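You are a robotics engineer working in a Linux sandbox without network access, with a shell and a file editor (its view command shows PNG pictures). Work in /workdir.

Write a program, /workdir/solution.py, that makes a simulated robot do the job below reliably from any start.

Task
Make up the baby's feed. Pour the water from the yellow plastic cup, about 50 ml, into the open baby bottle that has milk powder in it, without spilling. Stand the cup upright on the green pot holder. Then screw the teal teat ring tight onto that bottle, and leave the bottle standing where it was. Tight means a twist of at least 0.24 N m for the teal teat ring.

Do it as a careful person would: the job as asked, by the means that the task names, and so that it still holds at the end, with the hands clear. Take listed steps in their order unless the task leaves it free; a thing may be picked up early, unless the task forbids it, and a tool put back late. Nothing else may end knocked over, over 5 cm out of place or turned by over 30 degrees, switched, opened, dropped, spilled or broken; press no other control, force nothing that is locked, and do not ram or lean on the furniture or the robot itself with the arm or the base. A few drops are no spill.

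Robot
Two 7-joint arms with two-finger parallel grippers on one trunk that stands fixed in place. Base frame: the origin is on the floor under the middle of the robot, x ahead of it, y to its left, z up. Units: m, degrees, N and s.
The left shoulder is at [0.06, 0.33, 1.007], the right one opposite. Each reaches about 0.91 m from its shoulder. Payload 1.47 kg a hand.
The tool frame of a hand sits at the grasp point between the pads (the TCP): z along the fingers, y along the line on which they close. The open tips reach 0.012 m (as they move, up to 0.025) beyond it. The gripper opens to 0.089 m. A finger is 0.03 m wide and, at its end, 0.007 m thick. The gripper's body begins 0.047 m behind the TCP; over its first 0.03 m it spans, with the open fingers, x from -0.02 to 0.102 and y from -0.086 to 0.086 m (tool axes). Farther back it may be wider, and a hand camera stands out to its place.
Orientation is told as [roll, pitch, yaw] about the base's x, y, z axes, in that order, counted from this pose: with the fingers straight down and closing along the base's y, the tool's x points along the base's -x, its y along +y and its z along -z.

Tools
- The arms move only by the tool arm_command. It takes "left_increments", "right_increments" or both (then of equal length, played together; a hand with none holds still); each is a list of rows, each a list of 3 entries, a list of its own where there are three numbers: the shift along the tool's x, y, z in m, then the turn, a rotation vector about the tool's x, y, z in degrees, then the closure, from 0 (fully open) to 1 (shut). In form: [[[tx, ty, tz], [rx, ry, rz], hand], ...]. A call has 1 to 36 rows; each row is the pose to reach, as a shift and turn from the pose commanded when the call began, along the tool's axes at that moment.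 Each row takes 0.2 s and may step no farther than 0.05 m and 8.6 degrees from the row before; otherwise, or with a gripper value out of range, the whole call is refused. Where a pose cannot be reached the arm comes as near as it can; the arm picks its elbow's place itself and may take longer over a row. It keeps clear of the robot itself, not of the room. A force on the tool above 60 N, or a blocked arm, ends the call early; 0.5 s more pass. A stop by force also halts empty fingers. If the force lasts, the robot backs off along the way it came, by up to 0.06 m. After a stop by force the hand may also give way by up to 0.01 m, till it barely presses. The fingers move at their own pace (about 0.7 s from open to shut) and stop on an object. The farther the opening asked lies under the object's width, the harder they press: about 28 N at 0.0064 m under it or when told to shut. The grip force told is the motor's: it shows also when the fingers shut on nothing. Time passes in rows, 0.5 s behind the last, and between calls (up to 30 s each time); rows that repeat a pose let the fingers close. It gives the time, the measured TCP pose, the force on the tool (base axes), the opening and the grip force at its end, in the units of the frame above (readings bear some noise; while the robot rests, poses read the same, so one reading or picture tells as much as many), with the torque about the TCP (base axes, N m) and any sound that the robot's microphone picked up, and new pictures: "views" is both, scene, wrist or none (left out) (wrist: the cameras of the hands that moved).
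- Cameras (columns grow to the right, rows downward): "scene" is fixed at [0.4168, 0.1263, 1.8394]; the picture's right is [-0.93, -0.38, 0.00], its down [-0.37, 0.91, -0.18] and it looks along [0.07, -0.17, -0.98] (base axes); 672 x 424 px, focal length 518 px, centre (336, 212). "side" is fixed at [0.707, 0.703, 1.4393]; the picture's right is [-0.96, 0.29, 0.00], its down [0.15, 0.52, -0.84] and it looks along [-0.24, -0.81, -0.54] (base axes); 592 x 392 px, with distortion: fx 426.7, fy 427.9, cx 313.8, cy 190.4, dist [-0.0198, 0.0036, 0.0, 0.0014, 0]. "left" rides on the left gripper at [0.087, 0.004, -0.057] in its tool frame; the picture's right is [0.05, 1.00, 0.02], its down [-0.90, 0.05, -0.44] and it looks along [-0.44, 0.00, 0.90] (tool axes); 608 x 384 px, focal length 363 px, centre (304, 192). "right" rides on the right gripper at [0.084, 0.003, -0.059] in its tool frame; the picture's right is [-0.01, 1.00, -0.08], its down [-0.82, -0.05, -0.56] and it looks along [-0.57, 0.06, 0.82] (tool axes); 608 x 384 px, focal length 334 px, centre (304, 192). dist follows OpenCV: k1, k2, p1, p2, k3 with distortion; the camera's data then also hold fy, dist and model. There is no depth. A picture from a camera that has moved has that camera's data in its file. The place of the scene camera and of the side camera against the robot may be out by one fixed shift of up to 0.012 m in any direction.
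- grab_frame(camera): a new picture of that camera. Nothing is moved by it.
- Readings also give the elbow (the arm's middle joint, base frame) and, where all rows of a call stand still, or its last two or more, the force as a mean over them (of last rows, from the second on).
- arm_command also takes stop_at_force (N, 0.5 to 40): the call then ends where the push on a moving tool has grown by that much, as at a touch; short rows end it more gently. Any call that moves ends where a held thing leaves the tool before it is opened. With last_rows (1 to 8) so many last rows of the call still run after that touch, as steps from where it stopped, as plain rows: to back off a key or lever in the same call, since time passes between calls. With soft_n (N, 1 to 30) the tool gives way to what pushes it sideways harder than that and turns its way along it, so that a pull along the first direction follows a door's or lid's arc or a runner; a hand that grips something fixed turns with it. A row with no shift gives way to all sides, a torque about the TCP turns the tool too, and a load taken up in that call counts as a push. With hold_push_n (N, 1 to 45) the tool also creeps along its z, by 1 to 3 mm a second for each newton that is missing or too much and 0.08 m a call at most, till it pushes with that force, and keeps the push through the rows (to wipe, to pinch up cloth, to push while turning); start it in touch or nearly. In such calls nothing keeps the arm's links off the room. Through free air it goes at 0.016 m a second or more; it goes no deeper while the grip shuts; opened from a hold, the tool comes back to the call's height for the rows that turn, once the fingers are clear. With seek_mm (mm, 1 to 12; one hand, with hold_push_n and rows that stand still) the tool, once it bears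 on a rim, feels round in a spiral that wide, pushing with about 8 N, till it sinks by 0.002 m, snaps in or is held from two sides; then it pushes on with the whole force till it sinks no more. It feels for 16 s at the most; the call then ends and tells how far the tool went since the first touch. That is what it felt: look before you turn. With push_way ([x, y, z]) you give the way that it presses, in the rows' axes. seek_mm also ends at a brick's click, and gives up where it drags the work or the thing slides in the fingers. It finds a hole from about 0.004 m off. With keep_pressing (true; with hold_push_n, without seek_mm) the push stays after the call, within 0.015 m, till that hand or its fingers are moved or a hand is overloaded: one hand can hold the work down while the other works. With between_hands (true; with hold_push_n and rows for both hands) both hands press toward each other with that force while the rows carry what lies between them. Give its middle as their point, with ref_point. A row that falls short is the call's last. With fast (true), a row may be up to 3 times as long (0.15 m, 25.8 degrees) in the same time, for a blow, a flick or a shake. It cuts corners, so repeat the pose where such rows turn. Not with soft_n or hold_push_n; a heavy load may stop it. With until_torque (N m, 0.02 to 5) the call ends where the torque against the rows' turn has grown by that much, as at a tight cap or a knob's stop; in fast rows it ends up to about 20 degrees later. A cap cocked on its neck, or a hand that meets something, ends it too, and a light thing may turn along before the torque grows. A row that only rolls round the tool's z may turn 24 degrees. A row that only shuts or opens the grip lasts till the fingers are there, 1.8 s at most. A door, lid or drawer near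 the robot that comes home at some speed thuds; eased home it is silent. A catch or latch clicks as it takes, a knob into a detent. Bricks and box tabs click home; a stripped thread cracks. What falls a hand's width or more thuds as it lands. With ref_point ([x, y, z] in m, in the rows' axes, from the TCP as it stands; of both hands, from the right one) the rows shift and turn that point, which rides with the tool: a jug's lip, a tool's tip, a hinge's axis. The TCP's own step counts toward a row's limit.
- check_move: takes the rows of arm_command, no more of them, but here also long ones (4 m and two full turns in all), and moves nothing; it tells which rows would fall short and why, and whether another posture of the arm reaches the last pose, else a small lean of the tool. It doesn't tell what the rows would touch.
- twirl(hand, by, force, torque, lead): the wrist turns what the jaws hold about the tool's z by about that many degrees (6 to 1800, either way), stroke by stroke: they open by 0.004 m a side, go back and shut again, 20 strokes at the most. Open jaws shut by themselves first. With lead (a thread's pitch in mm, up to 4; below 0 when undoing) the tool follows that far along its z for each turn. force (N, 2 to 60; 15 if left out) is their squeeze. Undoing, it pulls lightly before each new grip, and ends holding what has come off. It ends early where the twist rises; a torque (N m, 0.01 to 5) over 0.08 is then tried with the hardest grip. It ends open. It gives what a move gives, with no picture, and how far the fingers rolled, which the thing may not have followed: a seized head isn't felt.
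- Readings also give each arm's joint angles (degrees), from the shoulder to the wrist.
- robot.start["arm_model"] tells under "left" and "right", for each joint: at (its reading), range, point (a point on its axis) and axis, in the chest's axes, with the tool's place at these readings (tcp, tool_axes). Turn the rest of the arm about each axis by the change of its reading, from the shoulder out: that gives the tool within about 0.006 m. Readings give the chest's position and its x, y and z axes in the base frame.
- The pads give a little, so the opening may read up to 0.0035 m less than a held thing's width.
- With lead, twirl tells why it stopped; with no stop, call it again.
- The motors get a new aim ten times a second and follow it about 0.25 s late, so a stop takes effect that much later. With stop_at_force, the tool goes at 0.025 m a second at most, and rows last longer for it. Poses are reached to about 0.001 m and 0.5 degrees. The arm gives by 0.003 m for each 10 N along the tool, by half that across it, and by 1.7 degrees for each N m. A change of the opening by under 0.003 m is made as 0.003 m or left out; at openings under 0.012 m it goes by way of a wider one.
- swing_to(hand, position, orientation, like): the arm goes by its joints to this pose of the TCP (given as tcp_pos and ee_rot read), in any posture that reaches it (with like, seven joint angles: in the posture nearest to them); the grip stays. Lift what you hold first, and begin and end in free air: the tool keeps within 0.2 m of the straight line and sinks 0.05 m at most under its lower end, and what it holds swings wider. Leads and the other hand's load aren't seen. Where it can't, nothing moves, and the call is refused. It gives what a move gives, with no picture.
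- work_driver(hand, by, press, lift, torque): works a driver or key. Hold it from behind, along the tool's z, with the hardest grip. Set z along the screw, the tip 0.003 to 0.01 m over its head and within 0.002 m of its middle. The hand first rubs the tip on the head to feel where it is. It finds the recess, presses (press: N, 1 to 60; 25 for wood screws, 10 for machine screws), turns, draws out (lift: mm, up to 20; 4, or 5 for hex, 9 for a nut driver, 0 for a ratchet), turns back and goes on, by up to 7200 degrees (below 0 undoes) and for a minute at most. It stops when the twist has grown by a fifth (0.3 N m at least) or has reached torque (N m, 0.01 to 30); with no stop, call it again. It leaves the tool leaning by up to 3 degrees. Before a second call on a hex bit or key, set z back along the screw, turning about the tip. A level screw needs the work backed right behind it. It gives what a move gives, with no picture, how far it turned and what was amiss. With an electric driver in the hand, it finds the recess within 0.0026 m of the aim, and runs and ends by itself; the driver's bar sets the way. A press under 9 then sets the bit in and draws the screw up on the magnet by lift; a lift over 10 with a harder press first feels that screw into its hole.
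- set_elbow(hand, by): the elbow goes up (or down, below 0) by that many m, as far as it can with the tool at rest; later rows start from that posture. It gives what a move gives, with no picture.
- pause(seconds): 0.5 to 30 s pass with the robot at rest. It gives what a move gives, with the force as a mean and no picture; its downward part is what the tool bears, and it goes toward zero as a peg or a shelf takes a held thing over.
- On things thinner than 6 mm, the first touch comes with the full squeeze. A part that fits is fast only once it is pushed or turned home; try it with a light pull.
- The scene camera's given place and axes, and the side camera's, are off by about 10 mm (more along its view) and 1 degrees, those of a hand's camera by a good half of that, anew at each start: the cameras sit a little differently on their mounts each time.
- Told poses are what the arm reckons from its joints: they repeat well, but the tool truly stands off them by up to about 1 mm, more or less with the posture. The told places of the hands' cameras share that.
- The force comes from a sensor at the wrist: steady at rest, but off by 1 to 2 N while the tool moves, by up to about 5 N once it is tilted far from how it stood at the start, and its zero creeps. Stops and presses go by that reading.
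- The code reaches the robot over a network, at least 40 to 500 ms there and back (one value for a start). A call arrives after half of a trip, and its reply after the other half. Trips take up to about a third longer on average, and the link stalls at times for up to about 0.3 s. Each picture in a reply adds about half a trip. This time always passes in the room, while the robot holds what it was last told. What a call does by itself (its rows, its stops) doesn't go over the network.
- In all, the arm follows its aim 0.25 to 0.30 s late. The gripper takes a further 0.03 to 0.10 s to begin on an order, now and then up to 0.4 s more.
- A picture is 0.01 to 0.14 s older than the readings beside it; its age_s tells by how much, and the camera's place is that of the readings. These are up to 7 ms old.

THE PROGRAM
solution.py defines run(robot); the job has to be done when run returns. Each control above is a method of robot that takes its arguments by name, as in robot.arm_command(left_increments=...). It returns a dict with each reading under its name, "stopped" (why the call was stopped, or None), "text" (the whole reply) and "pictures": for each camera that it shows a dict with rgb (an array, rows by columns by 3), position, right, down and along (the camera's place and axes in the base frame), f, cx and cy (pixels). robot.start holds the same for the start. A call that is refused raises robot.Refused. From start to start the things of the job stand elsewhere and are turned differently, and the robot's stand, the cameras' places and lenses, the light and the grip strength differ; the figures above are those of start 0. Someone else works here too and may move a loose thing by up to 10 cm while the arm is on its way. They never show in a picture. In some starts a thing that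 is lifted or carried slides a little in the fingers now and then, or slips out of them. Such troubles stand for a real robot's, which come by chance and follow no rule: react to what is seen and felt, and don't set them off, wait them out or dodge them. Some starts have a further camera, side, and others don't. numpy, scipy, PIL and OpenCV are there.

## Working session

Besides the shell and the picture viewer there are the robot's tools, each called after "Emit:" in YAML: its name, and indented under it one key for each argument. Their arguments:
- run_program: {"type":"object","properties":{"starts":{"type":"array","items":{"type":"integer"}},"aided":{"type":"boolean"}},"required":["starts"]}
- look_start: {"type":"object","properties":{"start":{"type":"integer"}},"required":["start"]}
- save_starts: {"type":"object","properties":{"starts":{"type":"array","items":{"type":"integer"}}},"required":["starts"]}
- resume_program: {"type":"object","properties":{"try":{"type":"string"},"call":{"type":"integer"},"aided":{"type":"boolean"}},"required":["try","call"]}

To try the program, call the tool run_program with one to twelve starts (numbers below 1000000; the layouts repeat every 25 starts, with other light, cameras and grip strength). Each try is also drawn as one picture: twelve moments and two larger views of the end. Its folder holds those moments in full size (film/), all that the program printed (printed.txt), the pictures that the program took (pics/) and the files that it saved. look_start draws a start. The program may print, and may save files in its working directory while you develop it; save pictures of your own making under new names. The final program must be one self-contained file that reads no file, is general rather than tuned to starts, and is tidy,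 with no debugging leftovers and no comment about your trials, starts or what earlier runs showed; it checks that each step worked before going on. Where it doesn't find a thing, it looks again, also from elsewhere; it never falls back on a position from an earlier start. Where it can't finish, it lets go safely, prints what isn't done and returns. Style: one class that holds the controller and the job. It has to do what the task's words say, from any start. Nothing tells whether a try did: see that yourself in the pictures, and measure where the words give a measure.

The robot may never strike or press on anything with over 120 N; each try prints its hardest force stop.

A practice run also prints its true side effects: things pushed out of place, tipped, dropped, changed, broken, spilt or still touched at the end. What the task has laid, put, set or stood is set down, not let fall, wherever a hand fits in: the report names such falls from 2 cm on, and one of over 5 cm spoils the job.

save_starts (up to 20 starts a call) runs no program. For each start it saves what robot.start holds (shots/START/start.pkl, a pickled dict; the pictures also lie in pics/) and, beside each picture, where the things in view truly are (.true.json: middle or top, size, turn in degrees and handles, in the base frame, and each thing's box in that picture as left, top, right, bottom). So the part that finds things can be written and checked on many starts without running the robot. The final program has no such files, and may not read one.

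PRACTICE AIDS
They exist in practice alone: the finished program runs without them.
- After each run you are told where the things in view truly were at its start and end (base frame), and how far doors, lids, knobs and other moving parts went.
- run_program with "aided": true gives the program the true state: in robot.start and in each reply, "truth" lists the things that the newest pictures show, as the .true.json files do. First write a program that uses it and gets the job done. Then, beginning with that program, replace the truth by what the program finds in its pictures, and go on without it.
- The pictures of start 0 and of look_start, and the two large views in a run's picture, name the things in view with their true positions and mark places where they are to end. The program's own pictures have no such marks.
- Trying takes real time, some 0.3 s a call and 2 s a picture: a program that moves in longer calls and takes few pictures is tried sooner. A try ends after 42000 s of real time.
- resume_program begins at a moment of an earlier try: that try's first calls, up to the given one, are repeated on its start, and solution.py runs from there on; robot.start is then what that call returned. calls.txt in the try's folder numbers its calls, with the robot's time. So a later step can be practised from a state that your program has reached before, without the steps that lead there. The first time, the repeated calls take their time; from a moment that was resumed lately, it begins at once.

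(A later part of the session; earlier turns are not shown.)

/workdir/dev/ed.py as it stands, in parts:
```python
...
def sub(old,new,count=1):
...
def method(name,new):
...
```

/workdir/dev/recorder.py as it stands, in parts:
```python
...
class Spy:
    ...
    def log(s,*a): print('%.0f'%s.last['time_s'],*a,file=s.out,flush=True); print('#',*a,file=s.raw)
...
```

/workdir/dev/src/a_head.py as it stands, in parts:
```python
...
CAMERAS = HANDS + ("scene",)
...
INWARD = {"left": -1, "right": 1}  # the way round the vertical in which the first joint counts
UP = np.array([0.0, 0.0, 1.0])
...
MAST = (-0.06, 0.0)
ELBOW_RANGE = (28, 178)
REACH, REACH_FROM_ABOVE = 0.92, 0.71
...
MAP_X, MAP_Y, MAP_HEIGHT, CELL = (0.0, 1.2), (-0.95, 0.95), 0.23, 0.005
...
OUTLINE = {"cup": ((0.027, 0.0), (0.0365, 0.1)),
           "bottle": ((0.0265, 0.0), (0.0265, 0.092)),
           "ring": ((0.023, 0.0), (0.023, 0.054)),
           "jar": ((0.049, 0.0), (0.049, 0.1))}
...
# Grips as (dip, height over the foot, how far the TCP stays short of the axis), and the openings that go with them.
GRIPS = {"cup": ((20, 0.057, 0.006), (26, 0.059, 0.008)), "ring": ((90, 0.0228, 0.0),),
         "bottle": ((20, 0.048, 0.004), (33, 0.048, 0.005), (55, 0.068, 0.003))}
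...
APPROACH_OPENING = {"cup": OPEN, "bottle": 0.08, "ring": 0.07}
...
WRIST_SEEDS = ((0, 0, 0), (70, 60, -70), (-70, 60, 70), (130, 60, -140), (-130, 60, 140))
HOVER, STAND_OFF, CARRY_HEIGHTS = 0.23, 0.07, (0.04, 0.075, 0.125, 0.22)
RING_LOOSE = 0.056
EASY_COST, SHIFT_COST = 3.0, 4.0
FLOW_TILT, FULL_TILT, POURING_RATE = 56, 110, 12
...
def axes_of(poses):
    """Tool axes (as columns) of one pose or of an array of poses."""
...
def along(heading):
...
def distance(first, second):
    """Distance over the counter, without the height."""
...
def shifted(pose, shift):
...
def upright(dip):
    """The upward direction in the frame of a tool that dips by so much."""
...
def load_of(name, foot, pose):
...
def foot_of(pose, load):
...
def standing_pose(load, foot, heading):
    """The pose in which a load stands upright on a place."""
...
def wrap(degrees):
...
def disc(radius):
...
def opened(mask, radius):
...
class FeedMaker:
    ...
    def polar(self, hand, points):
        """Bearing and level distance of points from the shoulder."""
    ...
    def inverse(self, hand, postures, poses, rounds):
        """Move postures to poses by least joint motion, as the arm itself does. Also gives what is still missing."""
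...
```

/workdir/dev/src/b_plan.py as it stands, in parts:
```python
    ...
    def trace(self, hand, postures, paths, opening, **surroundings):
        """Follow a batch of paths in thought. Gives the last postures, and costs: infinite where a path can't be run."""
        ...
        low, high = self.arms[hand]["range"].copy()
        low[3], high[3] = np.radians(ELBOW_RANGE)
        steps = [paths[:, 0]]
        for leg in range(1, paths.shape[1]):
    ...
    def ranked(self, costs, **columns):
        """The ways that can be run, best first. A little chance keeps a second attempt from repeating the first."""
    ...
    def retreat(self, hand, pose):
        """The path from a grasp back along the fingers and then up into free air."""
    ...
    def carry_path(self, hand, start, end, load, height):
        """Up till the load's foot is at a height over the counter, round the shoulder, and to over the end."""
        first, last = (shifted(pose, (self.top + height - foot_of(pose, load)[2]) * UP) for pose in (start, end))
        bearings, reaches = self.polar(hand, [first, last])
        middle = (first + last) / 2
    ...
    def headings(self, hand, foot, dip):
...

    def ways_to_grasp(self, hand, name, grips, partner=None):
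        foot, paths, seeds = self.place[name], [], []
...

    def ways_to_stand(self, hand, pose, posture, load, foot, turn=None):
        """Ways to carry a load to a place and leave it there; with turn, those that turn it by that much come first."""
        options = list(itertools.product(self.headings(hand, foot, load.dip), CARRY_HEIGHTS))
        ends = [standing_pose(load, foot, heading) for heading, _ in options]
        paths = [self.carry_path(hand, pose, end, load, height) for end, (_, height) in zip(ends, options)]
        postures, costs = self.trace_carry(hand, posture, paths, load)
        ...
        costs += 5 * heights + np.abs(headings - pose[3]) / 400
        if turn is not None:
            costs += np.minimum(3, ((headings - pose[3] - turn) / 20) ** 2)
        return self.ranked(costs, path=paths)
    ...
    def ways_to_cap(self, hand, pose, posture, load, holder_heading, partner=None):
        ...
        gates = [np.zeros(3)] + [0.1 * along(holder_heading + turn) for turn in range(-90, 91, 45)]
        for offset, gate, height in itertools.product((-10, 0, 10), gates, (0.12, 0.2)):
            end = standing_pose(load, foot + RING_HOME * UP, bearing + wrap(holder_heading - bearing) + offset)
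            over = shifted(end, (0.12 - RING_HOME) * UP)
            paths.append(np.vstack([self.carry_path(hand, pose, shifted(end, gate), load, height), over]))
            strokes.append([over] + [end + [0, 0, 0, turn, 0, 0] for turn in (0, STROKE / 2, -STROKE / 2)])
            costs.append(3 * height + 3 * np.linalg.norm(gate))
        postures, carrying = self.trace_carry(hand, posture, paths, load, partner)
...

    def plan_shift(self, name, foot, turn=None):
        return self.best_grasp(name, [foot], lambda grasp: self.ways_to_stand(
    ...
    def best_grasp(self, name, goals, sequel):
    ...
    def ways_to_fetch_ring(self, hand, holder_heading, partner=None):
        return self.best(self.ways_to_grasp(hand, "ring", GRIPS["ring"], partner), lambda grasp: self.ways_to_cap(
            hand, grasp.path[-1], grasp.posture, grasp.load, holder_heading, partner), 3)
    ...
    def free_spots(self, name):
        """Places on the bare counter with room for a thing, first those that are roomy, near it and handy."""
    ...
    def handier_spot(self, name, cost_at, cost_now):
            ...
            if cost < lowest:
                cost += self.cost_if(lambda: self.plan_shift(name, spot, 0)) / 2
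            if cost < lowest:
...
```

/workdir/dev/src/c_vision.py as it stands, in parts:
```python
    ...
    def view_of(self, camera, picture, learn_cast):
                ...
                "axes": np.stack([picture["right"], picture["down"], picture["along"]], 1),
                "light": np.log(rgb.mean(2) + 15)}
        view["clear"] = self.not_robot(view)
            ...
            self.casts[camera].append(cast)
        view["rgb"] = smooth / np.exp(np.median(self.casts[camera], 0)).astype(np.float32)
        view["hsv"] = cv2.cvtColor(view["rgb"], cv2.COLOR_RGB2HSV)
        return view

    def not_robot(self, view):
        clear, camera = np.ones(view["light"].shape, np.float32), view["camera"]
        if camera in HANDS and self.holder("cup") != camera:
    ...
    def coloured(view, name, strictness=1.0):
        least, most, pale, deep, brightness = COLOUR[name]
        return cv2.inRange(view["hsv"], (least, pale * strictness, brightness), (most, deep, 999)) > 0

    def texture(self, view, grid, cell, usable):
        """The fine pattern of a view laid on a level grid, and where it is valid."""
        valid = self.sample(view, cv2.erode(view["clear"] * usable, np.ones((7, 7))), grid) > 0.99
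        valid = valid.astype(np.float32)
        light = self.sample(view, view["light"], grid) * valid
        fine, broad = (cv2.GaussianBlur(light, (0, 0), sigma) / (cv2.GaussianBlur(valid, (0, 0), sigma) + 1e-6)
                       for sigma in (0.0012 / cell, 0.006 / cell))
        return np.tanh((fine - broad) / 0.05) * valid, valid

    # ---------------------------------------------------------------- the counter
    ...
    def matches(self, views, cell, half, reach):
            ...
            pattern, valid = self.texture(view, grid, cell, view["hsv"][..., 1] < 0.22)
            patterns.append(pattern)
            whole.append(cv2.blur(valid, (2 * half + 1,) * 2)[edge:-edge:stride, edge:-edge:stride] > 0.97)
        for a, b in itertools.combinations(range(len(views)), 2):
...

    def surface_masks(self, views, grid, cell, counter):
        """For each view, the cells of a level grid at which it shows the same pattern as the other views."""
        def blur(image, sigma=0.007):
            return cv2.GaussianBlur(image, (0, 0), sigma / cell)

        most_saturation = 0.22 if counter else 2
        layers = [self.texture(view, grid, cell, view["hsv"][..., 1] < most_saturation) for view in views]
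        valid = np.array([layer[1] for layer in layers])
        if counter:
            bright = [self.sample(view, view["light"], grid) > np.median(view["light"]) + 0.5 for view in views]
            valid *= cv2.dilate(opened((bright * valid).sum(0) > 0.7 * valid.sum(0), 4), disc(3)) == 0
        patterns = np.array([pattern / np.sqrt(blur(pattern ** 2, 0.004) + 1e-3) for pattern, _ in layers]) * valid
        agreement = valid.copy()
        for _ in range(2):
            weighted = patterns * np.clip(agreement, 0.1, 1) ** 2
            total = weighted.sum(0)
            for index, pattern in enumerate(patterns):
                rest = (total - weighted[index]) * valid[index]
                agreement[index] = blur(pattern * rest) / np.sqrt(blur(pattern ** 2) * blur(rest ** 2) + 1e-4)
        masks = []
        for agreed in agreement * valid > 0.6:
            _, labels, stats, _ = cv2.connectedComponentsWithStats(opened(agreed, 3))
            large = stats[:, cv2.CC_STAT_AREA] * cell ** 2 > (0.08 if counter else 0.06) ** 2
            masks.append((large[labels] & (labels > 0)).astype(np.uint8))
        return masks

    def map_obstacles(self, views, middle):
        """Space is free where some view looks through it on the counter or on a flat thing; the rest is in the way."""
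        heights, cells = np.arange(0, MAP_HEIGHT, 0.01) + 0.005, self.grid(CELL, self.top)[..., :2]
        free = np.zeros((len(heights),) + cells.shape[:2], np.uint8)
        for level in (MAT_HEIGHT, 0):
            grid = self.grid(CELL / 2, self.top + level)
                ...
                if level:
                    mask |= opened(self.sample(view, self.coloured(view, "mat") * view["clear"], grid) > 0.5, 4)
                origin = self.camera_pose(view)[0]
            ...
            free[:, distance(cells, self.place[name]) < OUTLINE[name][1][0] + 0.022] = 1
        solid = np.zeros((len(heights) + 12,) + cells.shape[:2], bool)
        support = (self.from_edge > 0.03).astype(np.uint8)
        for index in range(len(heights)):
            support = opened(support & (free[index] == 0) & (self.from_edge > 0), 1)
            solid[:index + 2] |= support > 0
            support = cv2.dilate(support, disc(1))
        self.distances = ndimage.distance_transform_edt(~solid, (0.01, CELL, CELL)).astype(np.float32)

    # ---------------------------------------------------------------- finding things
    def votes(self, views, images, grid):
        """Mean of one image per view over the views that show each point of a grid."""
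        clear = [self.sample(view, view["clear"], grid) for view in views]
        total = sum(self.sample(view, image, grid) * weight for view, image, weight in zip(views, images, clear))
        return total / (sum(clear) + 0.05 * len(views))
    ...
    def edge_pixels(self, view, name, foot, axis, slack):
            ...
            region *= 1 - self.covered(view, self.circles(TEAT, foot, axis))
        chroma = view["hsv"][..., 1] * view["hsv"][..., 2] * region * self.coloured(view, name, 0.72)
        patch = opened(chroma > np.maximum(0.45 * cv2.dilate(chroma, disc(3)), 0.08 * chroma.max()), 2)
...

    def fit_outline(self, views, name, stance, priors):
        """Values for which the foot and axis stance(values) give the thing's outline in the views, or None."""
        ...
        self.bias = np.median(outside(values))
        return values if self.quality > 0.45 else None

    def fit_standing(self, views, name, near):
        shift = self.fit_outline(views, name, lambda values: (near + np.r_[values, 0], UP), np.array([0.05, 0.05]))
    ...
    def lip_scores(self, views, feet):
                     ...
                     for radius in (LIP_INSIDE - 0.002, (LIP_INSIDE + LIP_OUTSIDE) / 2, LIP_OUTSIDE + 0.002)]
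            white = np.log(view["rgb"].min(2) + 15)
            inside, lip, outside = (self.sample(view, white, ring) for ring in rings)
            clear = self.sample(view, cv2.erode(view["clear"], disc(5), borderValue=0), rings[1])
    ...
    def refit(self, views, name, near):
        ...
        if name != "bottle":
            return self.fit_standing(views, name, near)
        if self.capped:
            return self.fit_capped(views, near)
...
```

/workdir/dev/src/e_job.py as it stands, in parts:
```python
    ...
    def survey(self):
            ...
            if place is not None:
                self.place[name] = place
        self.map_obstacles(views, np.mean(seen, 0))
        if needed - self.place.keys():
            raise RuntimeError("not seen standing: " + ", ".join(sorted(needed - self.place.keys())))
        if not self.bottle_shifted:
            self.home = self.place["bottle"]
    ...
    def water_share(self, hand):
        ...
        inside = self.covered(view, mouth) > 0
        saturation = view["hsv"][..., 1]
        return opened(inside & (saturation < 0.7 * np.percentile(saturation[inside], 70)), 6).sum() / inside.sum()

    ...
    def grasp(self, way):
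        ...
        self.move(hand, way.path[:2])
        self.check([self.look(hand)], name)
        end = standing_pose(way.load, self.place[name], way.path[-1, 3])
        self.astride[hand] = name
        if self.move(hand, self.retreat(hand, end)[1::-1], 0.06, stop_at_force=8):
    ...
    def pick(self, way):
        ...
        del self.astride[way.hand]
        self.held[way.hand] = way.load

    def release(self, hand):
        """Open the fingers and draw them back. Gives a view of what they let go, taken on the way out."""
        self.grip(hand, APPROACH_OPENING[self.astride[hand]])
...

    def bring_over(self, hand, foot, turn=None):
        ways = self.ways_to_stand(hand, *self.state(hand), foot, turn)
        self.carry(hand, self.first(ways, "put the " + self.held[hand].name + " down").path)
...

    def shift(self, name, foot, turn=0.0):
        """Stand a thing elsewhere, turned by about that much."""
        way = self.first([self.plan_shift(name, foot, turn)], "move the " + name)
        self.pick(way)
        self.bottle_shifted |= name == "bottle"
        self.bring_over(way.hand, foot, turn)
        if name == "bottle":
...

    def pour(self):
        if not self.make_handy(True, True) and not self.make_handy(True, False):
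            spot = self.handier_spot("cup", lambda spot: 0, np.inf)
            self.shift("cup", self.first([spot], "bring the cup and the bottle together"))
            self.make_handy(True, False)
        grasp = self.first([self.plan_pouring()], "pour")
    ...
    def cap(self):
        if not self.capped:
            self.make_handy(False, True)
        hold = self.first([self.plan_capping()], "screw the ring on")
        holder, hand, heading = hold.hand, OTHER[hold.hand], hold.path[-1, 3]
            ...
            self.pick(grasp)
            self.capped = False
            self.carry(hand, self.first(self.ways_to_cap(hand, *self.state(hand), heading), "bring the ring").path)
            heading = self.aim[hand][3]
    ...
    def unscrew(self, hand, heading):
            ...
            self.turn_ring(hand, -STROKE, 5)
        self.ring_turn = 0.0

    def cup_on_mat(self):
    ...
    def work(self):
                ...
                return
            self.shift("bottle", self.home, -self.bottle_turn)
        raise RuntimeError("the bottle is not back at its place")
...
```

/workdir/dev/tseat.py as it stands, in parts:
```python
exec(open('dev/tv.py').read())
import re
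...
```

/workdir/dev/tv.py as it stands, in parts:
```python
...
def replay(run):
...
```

```bash
cd /workdir && cp -r dev/src dev/src_026 && cat > dev/e1.py <<'E'
import sys; sys.path.insert(0,'dev')
from ed import *
# ---- memory
sub('"light": np.log(rgb.mean(2) + 15)}','"light": np.log(rgb.mean(2) + 15).astype(np.float16)}')
sub('''        view["rgb"] = smooth / np.exp(np.median(self.casts[camera], 0)).astype(np.float32)
        view["hsv"] = cv2.cvtColor(view["rgb"], cv2.COLOR_RGB2HSV)
''','''        smooth /= np.exp(np.median(self.casts[camera], 0))
        view["white"] = np.log(smooth.min(2) + 15).astype(np.float16)
        view["hsv"] = cv2.cvtColor(smooth, cv2.COLOR_RGB2HSV).astype(np.float16)
''')
sub('np.ones(view["light"].shape, np.float32)','np.ones(view["light"].shape, np.uint8)')
sub('''            white = np.log(view["rgb"].min(2) + 15)
''','')
sub('self.sample(view, white, ring)','self.sample(view, view["white"], ring)')
sub('cv2.inRange(view["hsv"], (least, pale * strictness, brightness), (most, deep, 999)) > 0','cv2.inRange(np.float32(view["hsv"]), (least, pale * strictness, brightness), (most, deep, 999)) > 0')
sub('chroma = view["hsv"][..., 1] * view["hsv"][..., 2] * region','chroma = np.float32(view["hsv"][..., 1]) * view["hsv"][..., 2] * region')
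sub('saturation = view["hsv"][..., 1]\n','saturation = np.float32(view["hsv"][..., 1])\n')
method('grid','''
    def flatten(self, view, image, grid):
        """As sample, for a level grid."""
        origin, axes = self.camera_pose(view)
        plane = axes.T @ np.c_[grid[0, 1] - grid[0, 0], grid[1, 0] - grid[0, 0], grid[0, 0] - origin]
        plane[:2] = view["f"] * plane[:2] + np.outer(view["centre"], plane[2])
        return cv2.warpPerspective(np.float32(image), plane, grid.shape[1::-1],
                                   flags=cv2.INTER_LINEAR | cv2.WARP_INVERSE_MAP)

    @staticmethod
    def grid(cell, level, x_range=MAP_X, y_range=MAP_Y):
        return np.stack(np.broadcast_arrays(np.arange(*x_range, cell)[:, None], np.arange(*y_range, cell), level), -1)
''')
method('texture','''
    def texture(self, view, grid, cell, usable):
        """The fine pattern of a view laid on a level grid, and where it is valid."""
        valid = self.flatten(view, cv2.erode(view["clear"] & usable, np.ones((7, 7))), grid) > 0.99
        light, weight = self.flatten(view, view["light"], grid) * valid, np.float32(valid)
        fine, broad = (cv2.GaussianBlur(light, (0, 0), sigma) / (cv2.GaussianBlur(weight, (0, 0), sigma) + 1e-6)
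                       for sigma in (0.0012 / cell, 0.006 / cell))
        return np.tanh((fine - broad) / 0.05) * weight, valid
''')
sub('''            patterns.append(pattern)
            whole.append(cv2.blur(valid, (2 * half + 1,) * 2)[edge:-edge:stride, edge:-edge:stride] > 0.97)''','''            patterns.append(np.uint8(128 + 127 * pattern))
            whole.append(cv2.blur(np.float32(valid), (2 * half + 1,) * 2)[edge:-edge:stride, edge:-edge:stride] > 0.97)''')
method('surface_masks','''
    def surface_masks(self, views, grid, cell, counter):
        """For each view, the cells of a level grid at which it shows the same pattern as the other views."""
        def blur(image, sigma=0.007):
            return cv2.GaussianBlur(image, (0, 0), sigma / cell)

        patterns, bright = np.zeros((len(views),) + grid.shape[:2], np.float16), 0
        valid, agreement = np.zeros(patterns.shape, bool), np.ones_like(patterns)
        for index, view in enumerate(views):
            pattern, valid[index] = self.texture(view, grid, cell, view["hsv"][..., 1] < (0.22 if counter else 2))
            patterns[index] = pattern / np.sqrt(blur(pattern ** 2, 0.004) + 1e-3)
            bright += valid[index] & (self.flatten(view, view["light"], grid) > np.median(view["light"]) + 0.5)
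        if counter:
            valid &= cv2.dilate(opened(bright > 0.7 * valid.sum(0), 4), disc(3)) == 0
            patterns *= valid

        def weighted(index):
            return patterns[index] * np.clip(np.float32(agreement[index]), 0.1, 1) ** 2

        for _ in range(2):
            total = sum(map(weighted, range(len(views))))
            for index, pattern in enumerate(map(np.float32, patterns)):
                rest = (total - weighted(index)) * valid[index]
                agreement[index] = blur(pattern * rest) / np.sqrt(blur(pattern ** 2) * blur(rest ** 2) + 1e-4) * valid[index]
        masks = []
        for agreed in agreement > 0.6:
            _, labels, stats, _ = cv2.connectedComponentsWithStats(opened(agreed, 3))
            large = stats[:, cv2.CC_STAT_AREA] * cell ** 2 > (0.08 if counter else 0.06) ** 2
            masks.append((large[labels] & (labels > 0)).astype(np.uint8))
        return masks
''')
sub('opened(self.sample(view, self.coloured(view, "mat") * view["clear"], grid) > 0.5, 4)','opened(self.flatten(view, self.coloured(view, "mat") * view["clear"], grid) > 0.5, 4)')
sub('''        solid = np.zeros((len(heights) + 12,) + cells.shape[:2], bool)
''','''        self.distances = np.ones((len(heights) + 12,) + cells.shape[:2], np.float32)
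''')
sub('''            solid[:index + 2] |= support > 0
''','''            aside = cv2.distanceTransform(1 - support, cv2.DIST_L2, cv2.DIST_MASK_PRECISE) * CELL
            for layer, gaps in enumerate(self.distances):
                np.minimum(gaps, np.hypot(aside, 0.01 * max(0, layer - index - 1)), out=gaps)
''')
sub('''        self.distances = ndimage.distance_transform_edt(~solid, (0.01, CELL, CELL)).astype(np.float32)
''','')
sub('''        clear = [self.sample(view, view["clear"], grid) for view in views]
        total = sum(self.sample(view, image, grid)''','''        clear = [self.flatten(view, view["clear"], grid) for view in views]
        total = sum(self.flatten(view, image, grid)''')
# ---- postures
sub('ELBOW_RANGE = (28, 178)','ELBOW_RANGE, MOST_LEAN_BACK = (28, 178), 75')
sub('''        low[3], high[3] = np.radians(ELBOW_RANGE)
''','''        low[1], low[3], high[3] = np.radians([-MOST_LEAN_BACK, *ELBOW_RANGE])
''')
# ---- the ring
sub('"ring": ((90, 0.0228, 0.0),),','"ring": ((90, 0.0228, 0.0), (62, 0.0265, -0.004)),')
sub('RING_LOOSE = 0.056\n','''RING_LOOSE, RING_BAND, BAND_IN_HAND, RIGHTING_DIPS = 0.056, 0.0055, np.array([-0.002, 0.0, 0.01]), (40, 50, 110, 120)
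''')
sub('''        self.ring_turn = 0.0
        self.poured''','''        self.ring_axis, self.ring_turn = UP, 0.0
        self.poured''')
method('ways_to_grasp','''
    def grasp_poses(self, hand, name, grips):
        """Poses in which a standing thing can be gripped, each with the load that it then is."""
        foot = self.place[name]
        for dip, height, short in grips:
            for heading in self.headings(hand, foot, dip):
                pose = np.r_[foot + height * UP - short * along(heading), heading, 0, dip]
                yield pose, load_of(name, foot, pose)

    def righting_poses(self, hand):
        """Poses across a lying ring, each with the load at a dip that tips the ring far enough to settle upright."""
        axis, radius = self.ring_axis, OUTLINE["ring"][0][0]
        band = self.place["ring"] + RING_BAND * axis
        bearing = self.polar(hand, band)[0]
        tilt, azimuth = np.degrees([np.arccos(axis[2]), np.arctan2(axis[1], axis[0])])
        for dip in RIGHTING_DIPS:
            last = np.clip(dip + np.sign(90 - dip) * tilt, min(RIGHTING_DIPS), max(RIGHTING_DIPS))
            lean = np.radians(tilt - abs(last - dip))
            pose = np.r_[band, bearing + wrap(azimuth + 180 * (dip < 90) - bearing), 0, dip]
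            foot = BAND_IN_HAND - upright(last) * (radius * np.sin(lean) + RING_BAND * np.cos(lean))
            yield shifted(pose, -axes_of(pose) @ BAND_IN_HAND), SimpleNamespace(name="ring", foot=foot, dip=last)

    def ways_to_grasp(self, hand, name, grips, partner=None):
        paths, seeds, loads = [], [], []
        lying = name == "ring" and self.ring_axis is not UP
        for pose, load in self.righting_poses(hand) if lying else self.grasp_poses(hand, name, grips):
            bearing = self.polar(hand, pose[:3] - 0.25 * axes_of(pose)[:, 2])[0]
            for wrist in [(0, 90, INWARD[hand] * (bearing - pose[3]))] if lying or pose[5] > 60 else WRIST_SEEDS:
                paths.append(self.retreat(hand, pose))
                seeds.append(np.radians([INWARD[hand] * bearing, 20, 0, 90, *wrist]))
                loads.append(load)
        paths = np.array(paths)
        postures, _ = self.inverse(hand, np.array(seeds), paths[:, 0], 25)
        distinct = np.unique(np.c_[paths[:, 0], np.round(postures[:, 4] / 1.5)], axis=0, return_index=True)[1]
        paths, postures = paths[distinct], postures[distinct]
        entries, costs = self.trace(hand, postures, paths, APPROACH_OPENING[name], ignore=[name], partner=partner)
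        costs += entries ** 2 @ [0, 0, 0.15, 0, 0.04, 0, 0.02]
        return self.ranked(costs, hand=[hand] * len(paths), path=paths[:, ::-1], entry=entries, posture=postures,
                           load=[loads[index] for index in distinct])
''')
sub('''        for offset, gate, height in itertools.product((-10, 0, 10), gates, (0.12, 0.2)):''','''        for offset, gate, height in itertools.product((-10, 0, 10), gates, (0.015, 0.045, 0.12, 0.2)):''')
sub('''            paths.append(np.vstack([self.carry_path(hand, pose, shifted(end, gate), load, height), over]))
''','''            path = self.carry_path(hand, pose, shifted(end, gate), load, height)
            paths.append(np.vstack([path, shifted(path[-1], max(0, 0.12 - height) * UP), over]))
''')
sub('costs.append(3 * height + 3 * np.linalg.norm(gate))','costs.append(10 * height + 3 * np.linalg.norm(gate) + distance(pose, path[-1]))')
sub('self.ways_to_grasp(hand, "ring", GRIPS["ring"], partner)','self.ways_to_grasp(hand, "ring", GRIPS["ring"][:1], partner)')
sub('''        first, last = (shifted(pose, (self.top + height - foot_of(pose, load)[2]) * UP) for pose in (start, end))
''','''        first, last = (shifted(pose, (self.top + height - foot_of(pose, load)[2]) * UP) for pose in (start, end))
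''')
method('fit_standing','''
    def fit_standing(self, views, name, near, axis=UP):
        shift = self.fit_outline(views, name, lambda values: (near + np.r_[values, 0], axis), np.array([0.05, 0.05]))
        return None if shift is None else near + np.r_[shift, 0]

    def find_stray_ring(self, views):
        """The foot of a ring that has fallen and may lie on its side or on something, or None. Sets its axis."""
        def stance(values):
            axis = Rotation.from_rotvec(values[3:]).apply(guess)
            return middle + values[:3] - 0.009 * axis, axis

        guesses = np.vstack([UP, along(np.arange(0, 360, 15)) * np.sin(2.0) + UP * np.cos(2.0)])
        teat = [(view["white"] > np.median(view["white"]) + 0.3) & ~self.coloured(view, "ring") for view in views]
        for near in self.marks(views, "ring", self.top + 0.016, 3):
            middle = near + 0.008 * UP
            scores = 0
            for view, mask in zip(views, teat):
                scores += self.sample(view, mask, middle + guesses[:, None] * [[0.016], [0.022], [0.028]]).sum(1)
            for guess in (guesses[1 + scores[1:].argmax()], UP):
                values = self.fit_outline(views, "ring", stance, np.array([0.05, 0.05, 0.01, 0.3, 0.3, 0.3]), 0.7)
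                if values is not None:
                    foot, axis = stance(values)
                    self.ring_axis = UP if axis[2] > 0.97 else axis
                    return foot
        return None
''')
sub('def fit_outline(self, views, name, stance, priors):','def fit_outline(self, views, name, stance, priors, least_share=0.45):')
sub('self.quality > 0.45','self.quality > least_share')
sub('''            return self.fit_standing(views, name, near)
''','''            return self.fit_standing(views, name, near, self.ring_axis if name == "ring" else UP)
''')
sub('''                self.place[name] = place
        self.map_obstacles(''','''                self.place[name] = place
        self.ring_axis = UP
        if "ring" in needed - self.place.keys() and (place := self.find_stray_ring(views)) is not None:
            self.place["ring"] = place
        self.map_obstacles(''')
sub('''        self.check([self.look(hand)], name)
        end = standing_pose(way.load, self.place[name], way.path[-1, 3])
''','''        planned = self.place[name]
        self.check([self.look(hand)], name)
        end = shifted(way.path[-1], self.place[name] - planned)
''')
sub('''        self.held[way.hand] = way.load
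''','''        self.held[way.hand] = way.load
        if way.load.name == "ring":
            self.ring_axis, self.capped = UP, False
''')
sub('''            self.capped = False
            self.carry''','''            self.carry''')
sub('''        if not self.capped:
            self.make_handy(False, True)
''','''        if not self.capped and (self.ring_axis is not UP or not self.make_handy(False, True)):
            self.bring_near("ring")
            self.make_handy(False, True)
''')
sub('''            spot = self.handier_spot("cup", lambda spot: 0, np.inf)
            self.shift("cup", self.first([spot], "bring the cup and the bottle together"))
''','''            self.bring_near("cup")
''')
sub('''    def pour(self):''','''    def bring_near(self, name):
        """Stand a thing upright on a free and handy spot. If the bottle is in the way, that is shifted first."""
        def cost_at(bottle):
            spot = next(spot for spot in self.free_spots(name) if distance(spot, bottle) > 0.12)
            return self.cost_if(lambda: self.plan_shift(name, spot), bottle=bottle)

        spot = self.handier_spot(name, lambda spot: 0, np.inf)
        if spot is None:
            self.shift("bottle", self.first([self.handier_spot("bottle", cost_at, np.inf)], "get at the " + name))
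            spot = self.handier_spot(name, lambda spot: 0, np.inf)
        self.shift(name, self.first([spot], "move the " + name))

    def pour(self):''')
sub('self.plan_shift(name, spot, 0)','self.plan_shift(name, spot)')
method('plan_shift','''
    def plan_shift(self, name, foot):
        return self.best_grasp(name, [foot], lambda grasp: self.ways_to_stand(
            grasp.hand, grasp.path[-1], grasp.posture, grasp.load, foot))
''')
sub('''load, foot, turn=None):
        """Ways to carry a load to a place and leave it there; with turn, those that turn it by that much come first."""
        options = list(itertools.product(self.headings(hand, foot, load.dip), CARRY_HEIGHTS))''','''load, foot):
        """Ways to carry a load to a place and leave it there; the bottle if possible turned as it was at first."""
        unturned = pose[3] - self.bottle_turn
        options = list(itertools.product([unturned, *self.headings(hand, foot, load.dip)], CARRY_HEIGHTS))''')
sub('''        if turn is not None:
            costs += np.minimum(3, ((headings - pose[3] - turn) / 20) ** 2)''','''        if load.name == "bottle":
            costs += np.minimum(3 + 5 * self.tight, ((headings - unturned) / 15) ** 2)''')
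sub('def bring_over(self, hand, foot, turn=None)','def bring_over(self, hand, foot)')
sub('*self.state(hand), foot, turn)','*self.state(hand), foot)')
sub('''foot, turn=0.0):
        """Stand a thing elsewhere, turned by about that much."""
        way = self.first([self.plan_shift(name, foot, turn)]''','''foot):
        way = self.first([self.plan_shift(name, foot)]''')
sub('self.bring_over(way.hand, foot, turn)','self.bring_over(way.hand, foot)')
sub('self.shift("bottle", self.home, -self.bottle_turn)','self.shift("bottle", self.home)')
E
python dev/e1.py; python --version; cat > dev/t1.py <<'E'
exec(open('dev/tv.py').read())
import resource
m=lambda t:print(t,resource.getrusage(0).ru_maxrss//1024,'MB %.0fs'%time.process_time())
m('libs'); f,V=load('runs/026_start1016',19); m('views'); t0=f.top; M=dict(f.mount); f.top=.85; f.mount={c:np.zeros(6) for c in CAMERAS}; f.calibrate(V); m('cal'); print((f.top-t0)*1e3,[(f.mount[c]-M[c])*1e3 for c in CAMERAS])
for n in('mat','cup','bottle','jar','ring'): f.place[n]=f.find(V,n); print(n,(f.place[n]-f.true[n])*1e3,end=' ')
m('find'); f.map_obstacles(V,f.place['cup']); m('map'); g=loadmap('runs/026_start1016'); print(np.percentile(np.abs(np.minimum(g.distances,.1)-np.minimum(f.distances,.1)),[50,90,99])*1e3)
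f=replay('026_1013'); V=[f.view(i) for i in range(36,55)]
for VV in V,[f.view(i) for i in range(55,74)]:
    p=f.find_stray_ring(VV); print((p-f.top*UP)*1e3,np.degrees([np.arccos(f.ring_axis[2]),np.arctan2(*f.ring_axis[1::-1])]),f.quality); m('stray')
f.place={n:f.find(V,n) for n in('mat','cup','bottle','jar')}; f.place['ring']=p; f.map_obstacles(V,f.place['bottle']); pickle.dump((f.place,f.distances,f.from_edge,f.ring_axis),open('dev/lying.pkl','wb'))
E
python dev/t1.py
```

```text
Python 3.13.15
libs 96 MB 1s
views 173 MB 1s
cal 229 MB 7s
0.0006556284717351701 [array([ 0., -0., -0., -0., -0., -0.]), array([ 0.,  0., -0.,  0., -0., -0.]), array([-0.,  0., -0.,  0.,  0.,  0.])]
mat [-8.2 -5.5 13.1] cup [-0.1 -0.5  0.1] bottle [-0.8  0.3  0.1] jar [-10.   -6.    0.1] ring [-1.  -0.7  0.1] find 229 MB 8s
map 312 MB 12s
[0.  0.  1.6]
[414.5   2.9  26.8] [116.5   9.8] 1.0
stray 341 MB 14s
[414.7   2.9  27.2] [116.7  10.9] 0.9831460674157303
stray 341 MB 14s
```

```bash
cd /workdir && ls dev dev/src && wc -l dev/src/*.py && cat dev/build.sh && cat dev/src/a_head.py
```

```text
dev:
base0.py
build.sh
crops.py
e1.py
e2.py
e3.py
e4.py
e5.py
e6.py
e7.py
ed.py
exp_pour.py
keys.py
kin0.py
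lying.pkl
m1.png
m2.png
mock.py
mont.py
pics.py
queue.txt
rec_survey.py
recorder.py
src
src_026
t1.py
t2.py
t3.py
t4.py
tab.py
tmap.py
tplan.py
tseat.py
tsplash.py
tv.py
vis0.py
vis1.py

dev/src:
a_head.py
b_plan.py
c_vision.py
d_motion.py
e_job.py
  219 dev/src/a_head.py
  293 dev/src/b_plan.py
  396 dev/src/c_vision.py
  105 dev/src/d_motion.py
  435 dev/src/e_job.py
 1448 total
cd /workdir; cat dev/src/*.py > solution.py; [ "$1" = final ] || cat dev/recorder.py >> solution.py; python -m py_compile solution.py; wc -l solution.py
"""Make up a baby's feed: pour the cup into the bottle, stand the cup on the pot holder, screw the teat ring on.

A pose is [x, y, z, heading, roll, dip] in metres and degrees: the fingers point along the heading and `dip`
under the horizon, with the camera on top, and the hand is then rolled about the heading. A path is an array of
poses, a posture is seven joint angles in radians, and a thing's place is the middle of its foot.
"""
import itertools
import warnings
from types import SimpleNamespace

import cv2
import numpy as np
from scipy import ndimage
from scipy.optimize import least_squares
from scipy.spatial.distance import cdist
from scipy.spatial.transform import Rotation

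warnings.filterwarnings("ignore", "Gimbal lock")  # any of the equivalent angles will do

HANDS = ("left", "right")
CAMERAS = HANDS + ("scene",)
OTHER = {"left": "right", "right": "left"}
INWARD = {"left": -1, "right": 1}  # the way round the vertical in which the first joint counts
UP = np.array([0.0, 0.0, 1.0])
FINGERS_DOWN = np.diag([-1.0, 1.0, -1.0])
FINGERS_AHEAD = np.array([[0.0, 0.0, 1.0], [0.0, -1.0, 0.0], [1.0, 0.0, 0.0]])
OPEN = 0.0887
MOST_ROWS, ROW_SECONDS = 36, 0.2
SQUEEZE, TOUCH_FORCE = 0.016, 4.0
CAMERA_ON_HAND = (0.088, 0.0, -0.058)
FINGER_SPHERES = 10
MAST = (-0.06, 0.0)
ELBOW_RANGE, MOST_LEAN_BACK = (28, 178), 75
REACH, REACH_FROM_ABOVE = 0.92, 0.71
PARKED = np.radians([-50, -30, 0, 97, 0, 97, 0])

# Views of the counter: bearing from the work (inward), reach, height, heading from the bearing (inward), dip.
SURVEY = ((-62, 0.48, 1.27, 0, 48), (-42, 0.58, 1.27, 0, 48), (-28, 0.62, 1.20, 55, 60), (-16, 0.68, 1.27, 0, 52),
          (-10, 0.42, 1.20, 0, 35), (0, 0.63, 1.17, -45, 75), (12, 0.56, 1.25, 0, 52),
          (5, 0.32, 1.25, 140, 90), (-50, 0.27, 1.25, 165, 90))
MAP_X, MAP_Y, MAP_HEIGHT, CELL = (0.0, 1.2), (-0.95, 0.95), 0.23, 0.005
USUAL_COUNTER = 0.85  # only seeds the search for the counter's height

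# Outlines as (radius, height) from the foot up.
OUTLINE = {"cup": ((0.027, 0.0), (0.0365, 0.1)),
           "bottle": ((0.0265, 0.0), (0.0265, 0.092)),
           "ring": ((0.023, 0.0), (0.023, 0.054)),
           "jar": ((0.049, 0.0), (0.049, 0.1))}
PAINTED = {"cup": OUTLINE["cup"], "ring": ((0.0228, 0.0), (0.023, 0.011), (0.0205, 0.0175))}
LIP_INSIDE, LIP_OUTSIDE, LIP_HEIGHT = 0.0155, 0.0187, 0.092
TEAT = ((0.017, 0.018), (0.016, 0.03), (0.008, 0.056))
MAT_HEIGHT = 0.012
# Colours as (least hue, most hue, least saturation, most saturation, least brightness).
COLOUR = {"cup": (20, 62, 0.5, 1, 30), "ring": (145, 205, 0.3, 1, 30), "mat": (85, 145, 0.24, 1, 30),
          "jar": (12, 65, 0.1, 0.32, 120), "bottle": (12, 65, 0.08, 0.34, 110)}
# Marks as (heights at which the colour shows, radius that it fills, radius at which it has ended).
MARK = {"cup": ((0.05, 0.085), 0.03, 0.06), "ring": ((0.008,), 0.02, 0.03),
        "jar": ((0.025, 0.045), 0.035, 0.06), "bottle": ((0.012,), 0.015, 0.03)}

# Grips as (dip, height over the foot, how far the TCP stays short of the axis), and the openings that go with them.
GRIPS = {"cup": ((20, 0.057, 0.006), (26, 0.059, 0.008)), "ring": ((90, 0.0228, 0.0), (62, 0.0265, -0.004)),
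         "bottle": ((20, 0.048, 0.004), (33, 0.048, 0.005), (55, 0.068, 0.003))}
STEADYING_GRIPS = ((8, 0.052, 0.006), (0, 0.063, 0.005))
APPROACH_OPENING = {"cup": OPEN, "bottle": 0.08, "ring": 0.07}
GRIP_WIDTH = {"cup": 0.067, "bottle": 0.05, "ring": 0.045}
GRIP_RANGE = {"cup": (0.054, 0.074), "bottle": (0.042, 0.057), "ring": (0.04, 0.05)}
WRIST_SEEDS = ((0, 0, 0), (70, 60, -70), (-70, 60, 70), (130, 60, -140), (-130, 60, 140))
HOVER, STAND_OFF, CARRY_HEIGHTS = 0.23, 0.07, (0.04, 0.075, 0.125, 0.22)
RING_LOOSE, RING_BAND, BAND_IN_HAND, RIGHTING_DIPS = 0.056, 0.0055, np.array([-0.002, 0.0, 0.01]), (40, 50, 110, 120)
EASY_COST, SHIFT_COST = 3.0, 4.0
FLOW_TILT, FULL_TILT, POURING_RATE = 56, 110, 12
LIP_BACK, LIP_OVER = 0.008, 0.004  # where the cup's lip is while the water runs, from the middle of the mouth
RING_SEATED, RING_HOME, THREAD_LEAD, LEAST_TURN, MOST_TURN = 0.085, 0.079, 0.003, 500, 1500
STROKE, STROKE_HEIGHT, TIGHT_TORQUE, LEAST_TORQUE = 70, 0.025, 0.4, 0.3
ATTEMPTS = 6


def axes_of(poses):
    """Tool axes (as columns) of one pose or of an array of poses."""
    angles = np.asarray(poses, float)[..., 3:]
    turns = Rotation.from_euler("ZXY", angles.reshape(-1, 3), degrees=True).as_matrix()
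    return turns.reshape(angles.shape + (3,)) @ FINGERS_AHEAD


def pose_of(position, axes, like=np.zeros(6)):
    """The pose with these tool axes; of its two spellings, the one whose roll is on the same side of 90 as like's."""
    heading, roll, dip = Rotation.from_matrix(axes @ FINGERS_AHEAD.T).as_euler("ZXY", degrees=True)
    if abs(like[4]) > 60 and abs(wrap(heading - like[3])) > 90:
        heading, roll, dip = wrap(np.array([heading + 180, 180 - roll, dip + 180]))
    return np.r_[position, heading, roll, dip]


def along(heading):
    heading = np.radians(heading)
    return np.stack([np.cos(heading), np.sin(heading), 0 * heading], -1)


def distance(first, second):
    """Distance over the counter, without the height."""
    return np.linalg.norm(np.asarray(first)[..., :2] - np.asarray(second)[..., :2], axis=-1)


def shifted(pose, shift):
    return pose + np.r_[shift, 0, 0, 0]


def upright(dip):
    """The upward direction in the frame of a tool that dips by so much."""
    return axes_of([0, 0, 0, 0, 0, dip])[2]


def load_of(name, foot, pose):
    return SimpleNamespace(name=name, foot=(foot - pose[:3]) @ axes_of(pose), dip=pose[5])


def foot_of(pose, load):
    return pose[:3] + axes_of(pose) @ load.foot


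def standing_pose(load, foot, heading):
    """The pose in which a load stands upright on a place."""
    pose = np.r_[foot, heading, 0, load.dip]
    return shifted(pose, -axes_of(pose) @ load.foot)


def wrap(degrees):
    return (degrees + 180) % 360 - 180


def disc(radius):
    return cv2.getStructuringElement(cv2.MORPH_ELLIPSE, (2 * radius + 1,) * 2)


def opened(mask, radius):
    return cv2.morphologyEx(mask.astype(np.uint8), cv2.MORPH_OPEN, disc(radius))


class FeedMaker:
    """The controller and the job. A step that did not work raises RuntimeError, and the job takes it up anew."""

    def __init__(self, robot):
        self.robot = robot
        self.readings = robot.start
        self.arms = {hand: self.arm_model(hand) for hand in HANDS}
        self.aim = {hand: self.measured(hand) for hand in HANDS}
        self.opening = dict.fromkeys(HANDS, OPEN)
        self.mount = {camera: np.zeros(6) for camera in CAMERAS}
        self.casts = {camera: [] for camera in CAMERAS}
        self.top = USUAL_COUNTER
        self.place = {}
        self.distances = self.from_edge = None
        self.held = {}  # for each hand that carries a thing: its name, its foot in the tool frame, its upright dip
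        self.astride = {}  # for each hand whose fingers stand round a thing at rest: its name
        self.surveys = 0
        self.home, self.bottle_shifted, self.bottle_turn = None, False, 0.0
        self.ring_axis, self.ring_turn = UP, 0.0
        self.poured = self.cup_stood = self.capped = self.tight = False
        self.random = np.random.default_rng(0)

    # ---------------------------------------------------------------- kinematics

    def arm_model(self, hand):
        start = self.robot.start
        model, chest, origin = start["arm_model"][hand], np.array(start["chest axes"]), start["chest position"]
        axes = np.array(model["axis"]) @ chest
        axes /= np.linalg.norm(axes, axis=1, keepdims=True)
        return {"at": np.radians(model["at"]), "range": np.radians(model["range"]).T, "axes": axes,
                "points": np.array(model["point"]) @ chest + origin, "tcp": np.array(model["tcp"]) @ chest + origin,
                "tool": (np.array(model["tool_axes"]) @ chest).T, "skew": [np.cross(np.eye(3), a) for a in axes]}

    def measured(self, hand, like=np.zeros(6)):
        turn = Rotation.from_euler("xyz", self.readings[hand + "_ee_rot"], degrees=True).as_matrix()
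        return pose_of(self.readings[hand + "_tcp_pos"], turn @ FINGERS_DOWN, like)

    def posture(self, hand):
        return np.radians(self.readings[hand + "_joint angles"])

    def width(self, hand):
        return self.readings[hand + "_grip_width"]

    def holder(self, name):
        return next((hand for hand, load in self.held.items() if load.name == name), None)

    def shoulder(self, hand):
        return self.arms[hand]["points"][0]

    def polar(self, hand, points):
        """Bearing and level distance of points from the shoulder."""
        offset = np.asarray(points)[..., :2] - self.shoulder(hand)[:2]
        return np.degrees(np.arctan2(offset[..., 1], offset[..., 0])), np.linalg.norm(offset, axis=-1)

    def forward(self, hand, postures):
        """TCPs, tool axes, joint points and joint axes for a batch of postures."""
        arm = self.arms[hand]
        angles = np.atleast_2d(postures - arm["at"])[..., None, None]
        turn, shift = np.tile(np.eye(3), (len(angles), 1, 1)), 0
        points, axes = [], []
        for joint, (point, axis, skew) in enumerate(zip(arm["points"], arm["axes"], arm["skew"])):
            points.append(turn @ point + shift)
            axes.append(turn @ axis)
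            angle = angles[:, joint]
            turn = turn @ (np.eye(3) + np.sin(angle) * skew + (1 - np.cos(angle)) * (skew @ skew))
            shift = points[-1] - turn @ point
        return turn @ arm["tcp"] + shift, turn @ arm["tool"], np.stack(points, 1), np.stack(axes, 1)

    def inverse(self, hand, postures, poses, rounds):
        """Move postures to poses by least joint motion, as the arm itself does. Also gives what is still missing."""
        postures, wanted = np.atleast_2d(postures), axes_of(poses)
        for _ in range(rounds):
            tcp, tool, points, axes = self.forward(hand, postures)
            turn = Rotation.from_matrix(wanted @ tool.transpose(0, 2, 1)).as_rotvec()
            error = np.hstack([poses[..., :3] - tcp, 0.3 * turn])
            jacobian = np.concatenate([np.cross(axes, tcp[:, None] - points), 0.3 * axes], 2)
            square = jacobian.transpose(0, 2, 1) @ jacobian + 1e-5 * np.eye(6)
            step = (jacobian @ np.linalg.solve(square, error[..., None]))[..., 0]
            step /= np.maximum(1, np.abs(step).max(1, keepdims=True) / 0.3)
            postures = np.clip(postures + step, *self.arms[hand]["range"])
        return postures, np.linalg.norm(error, axis=1)
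```

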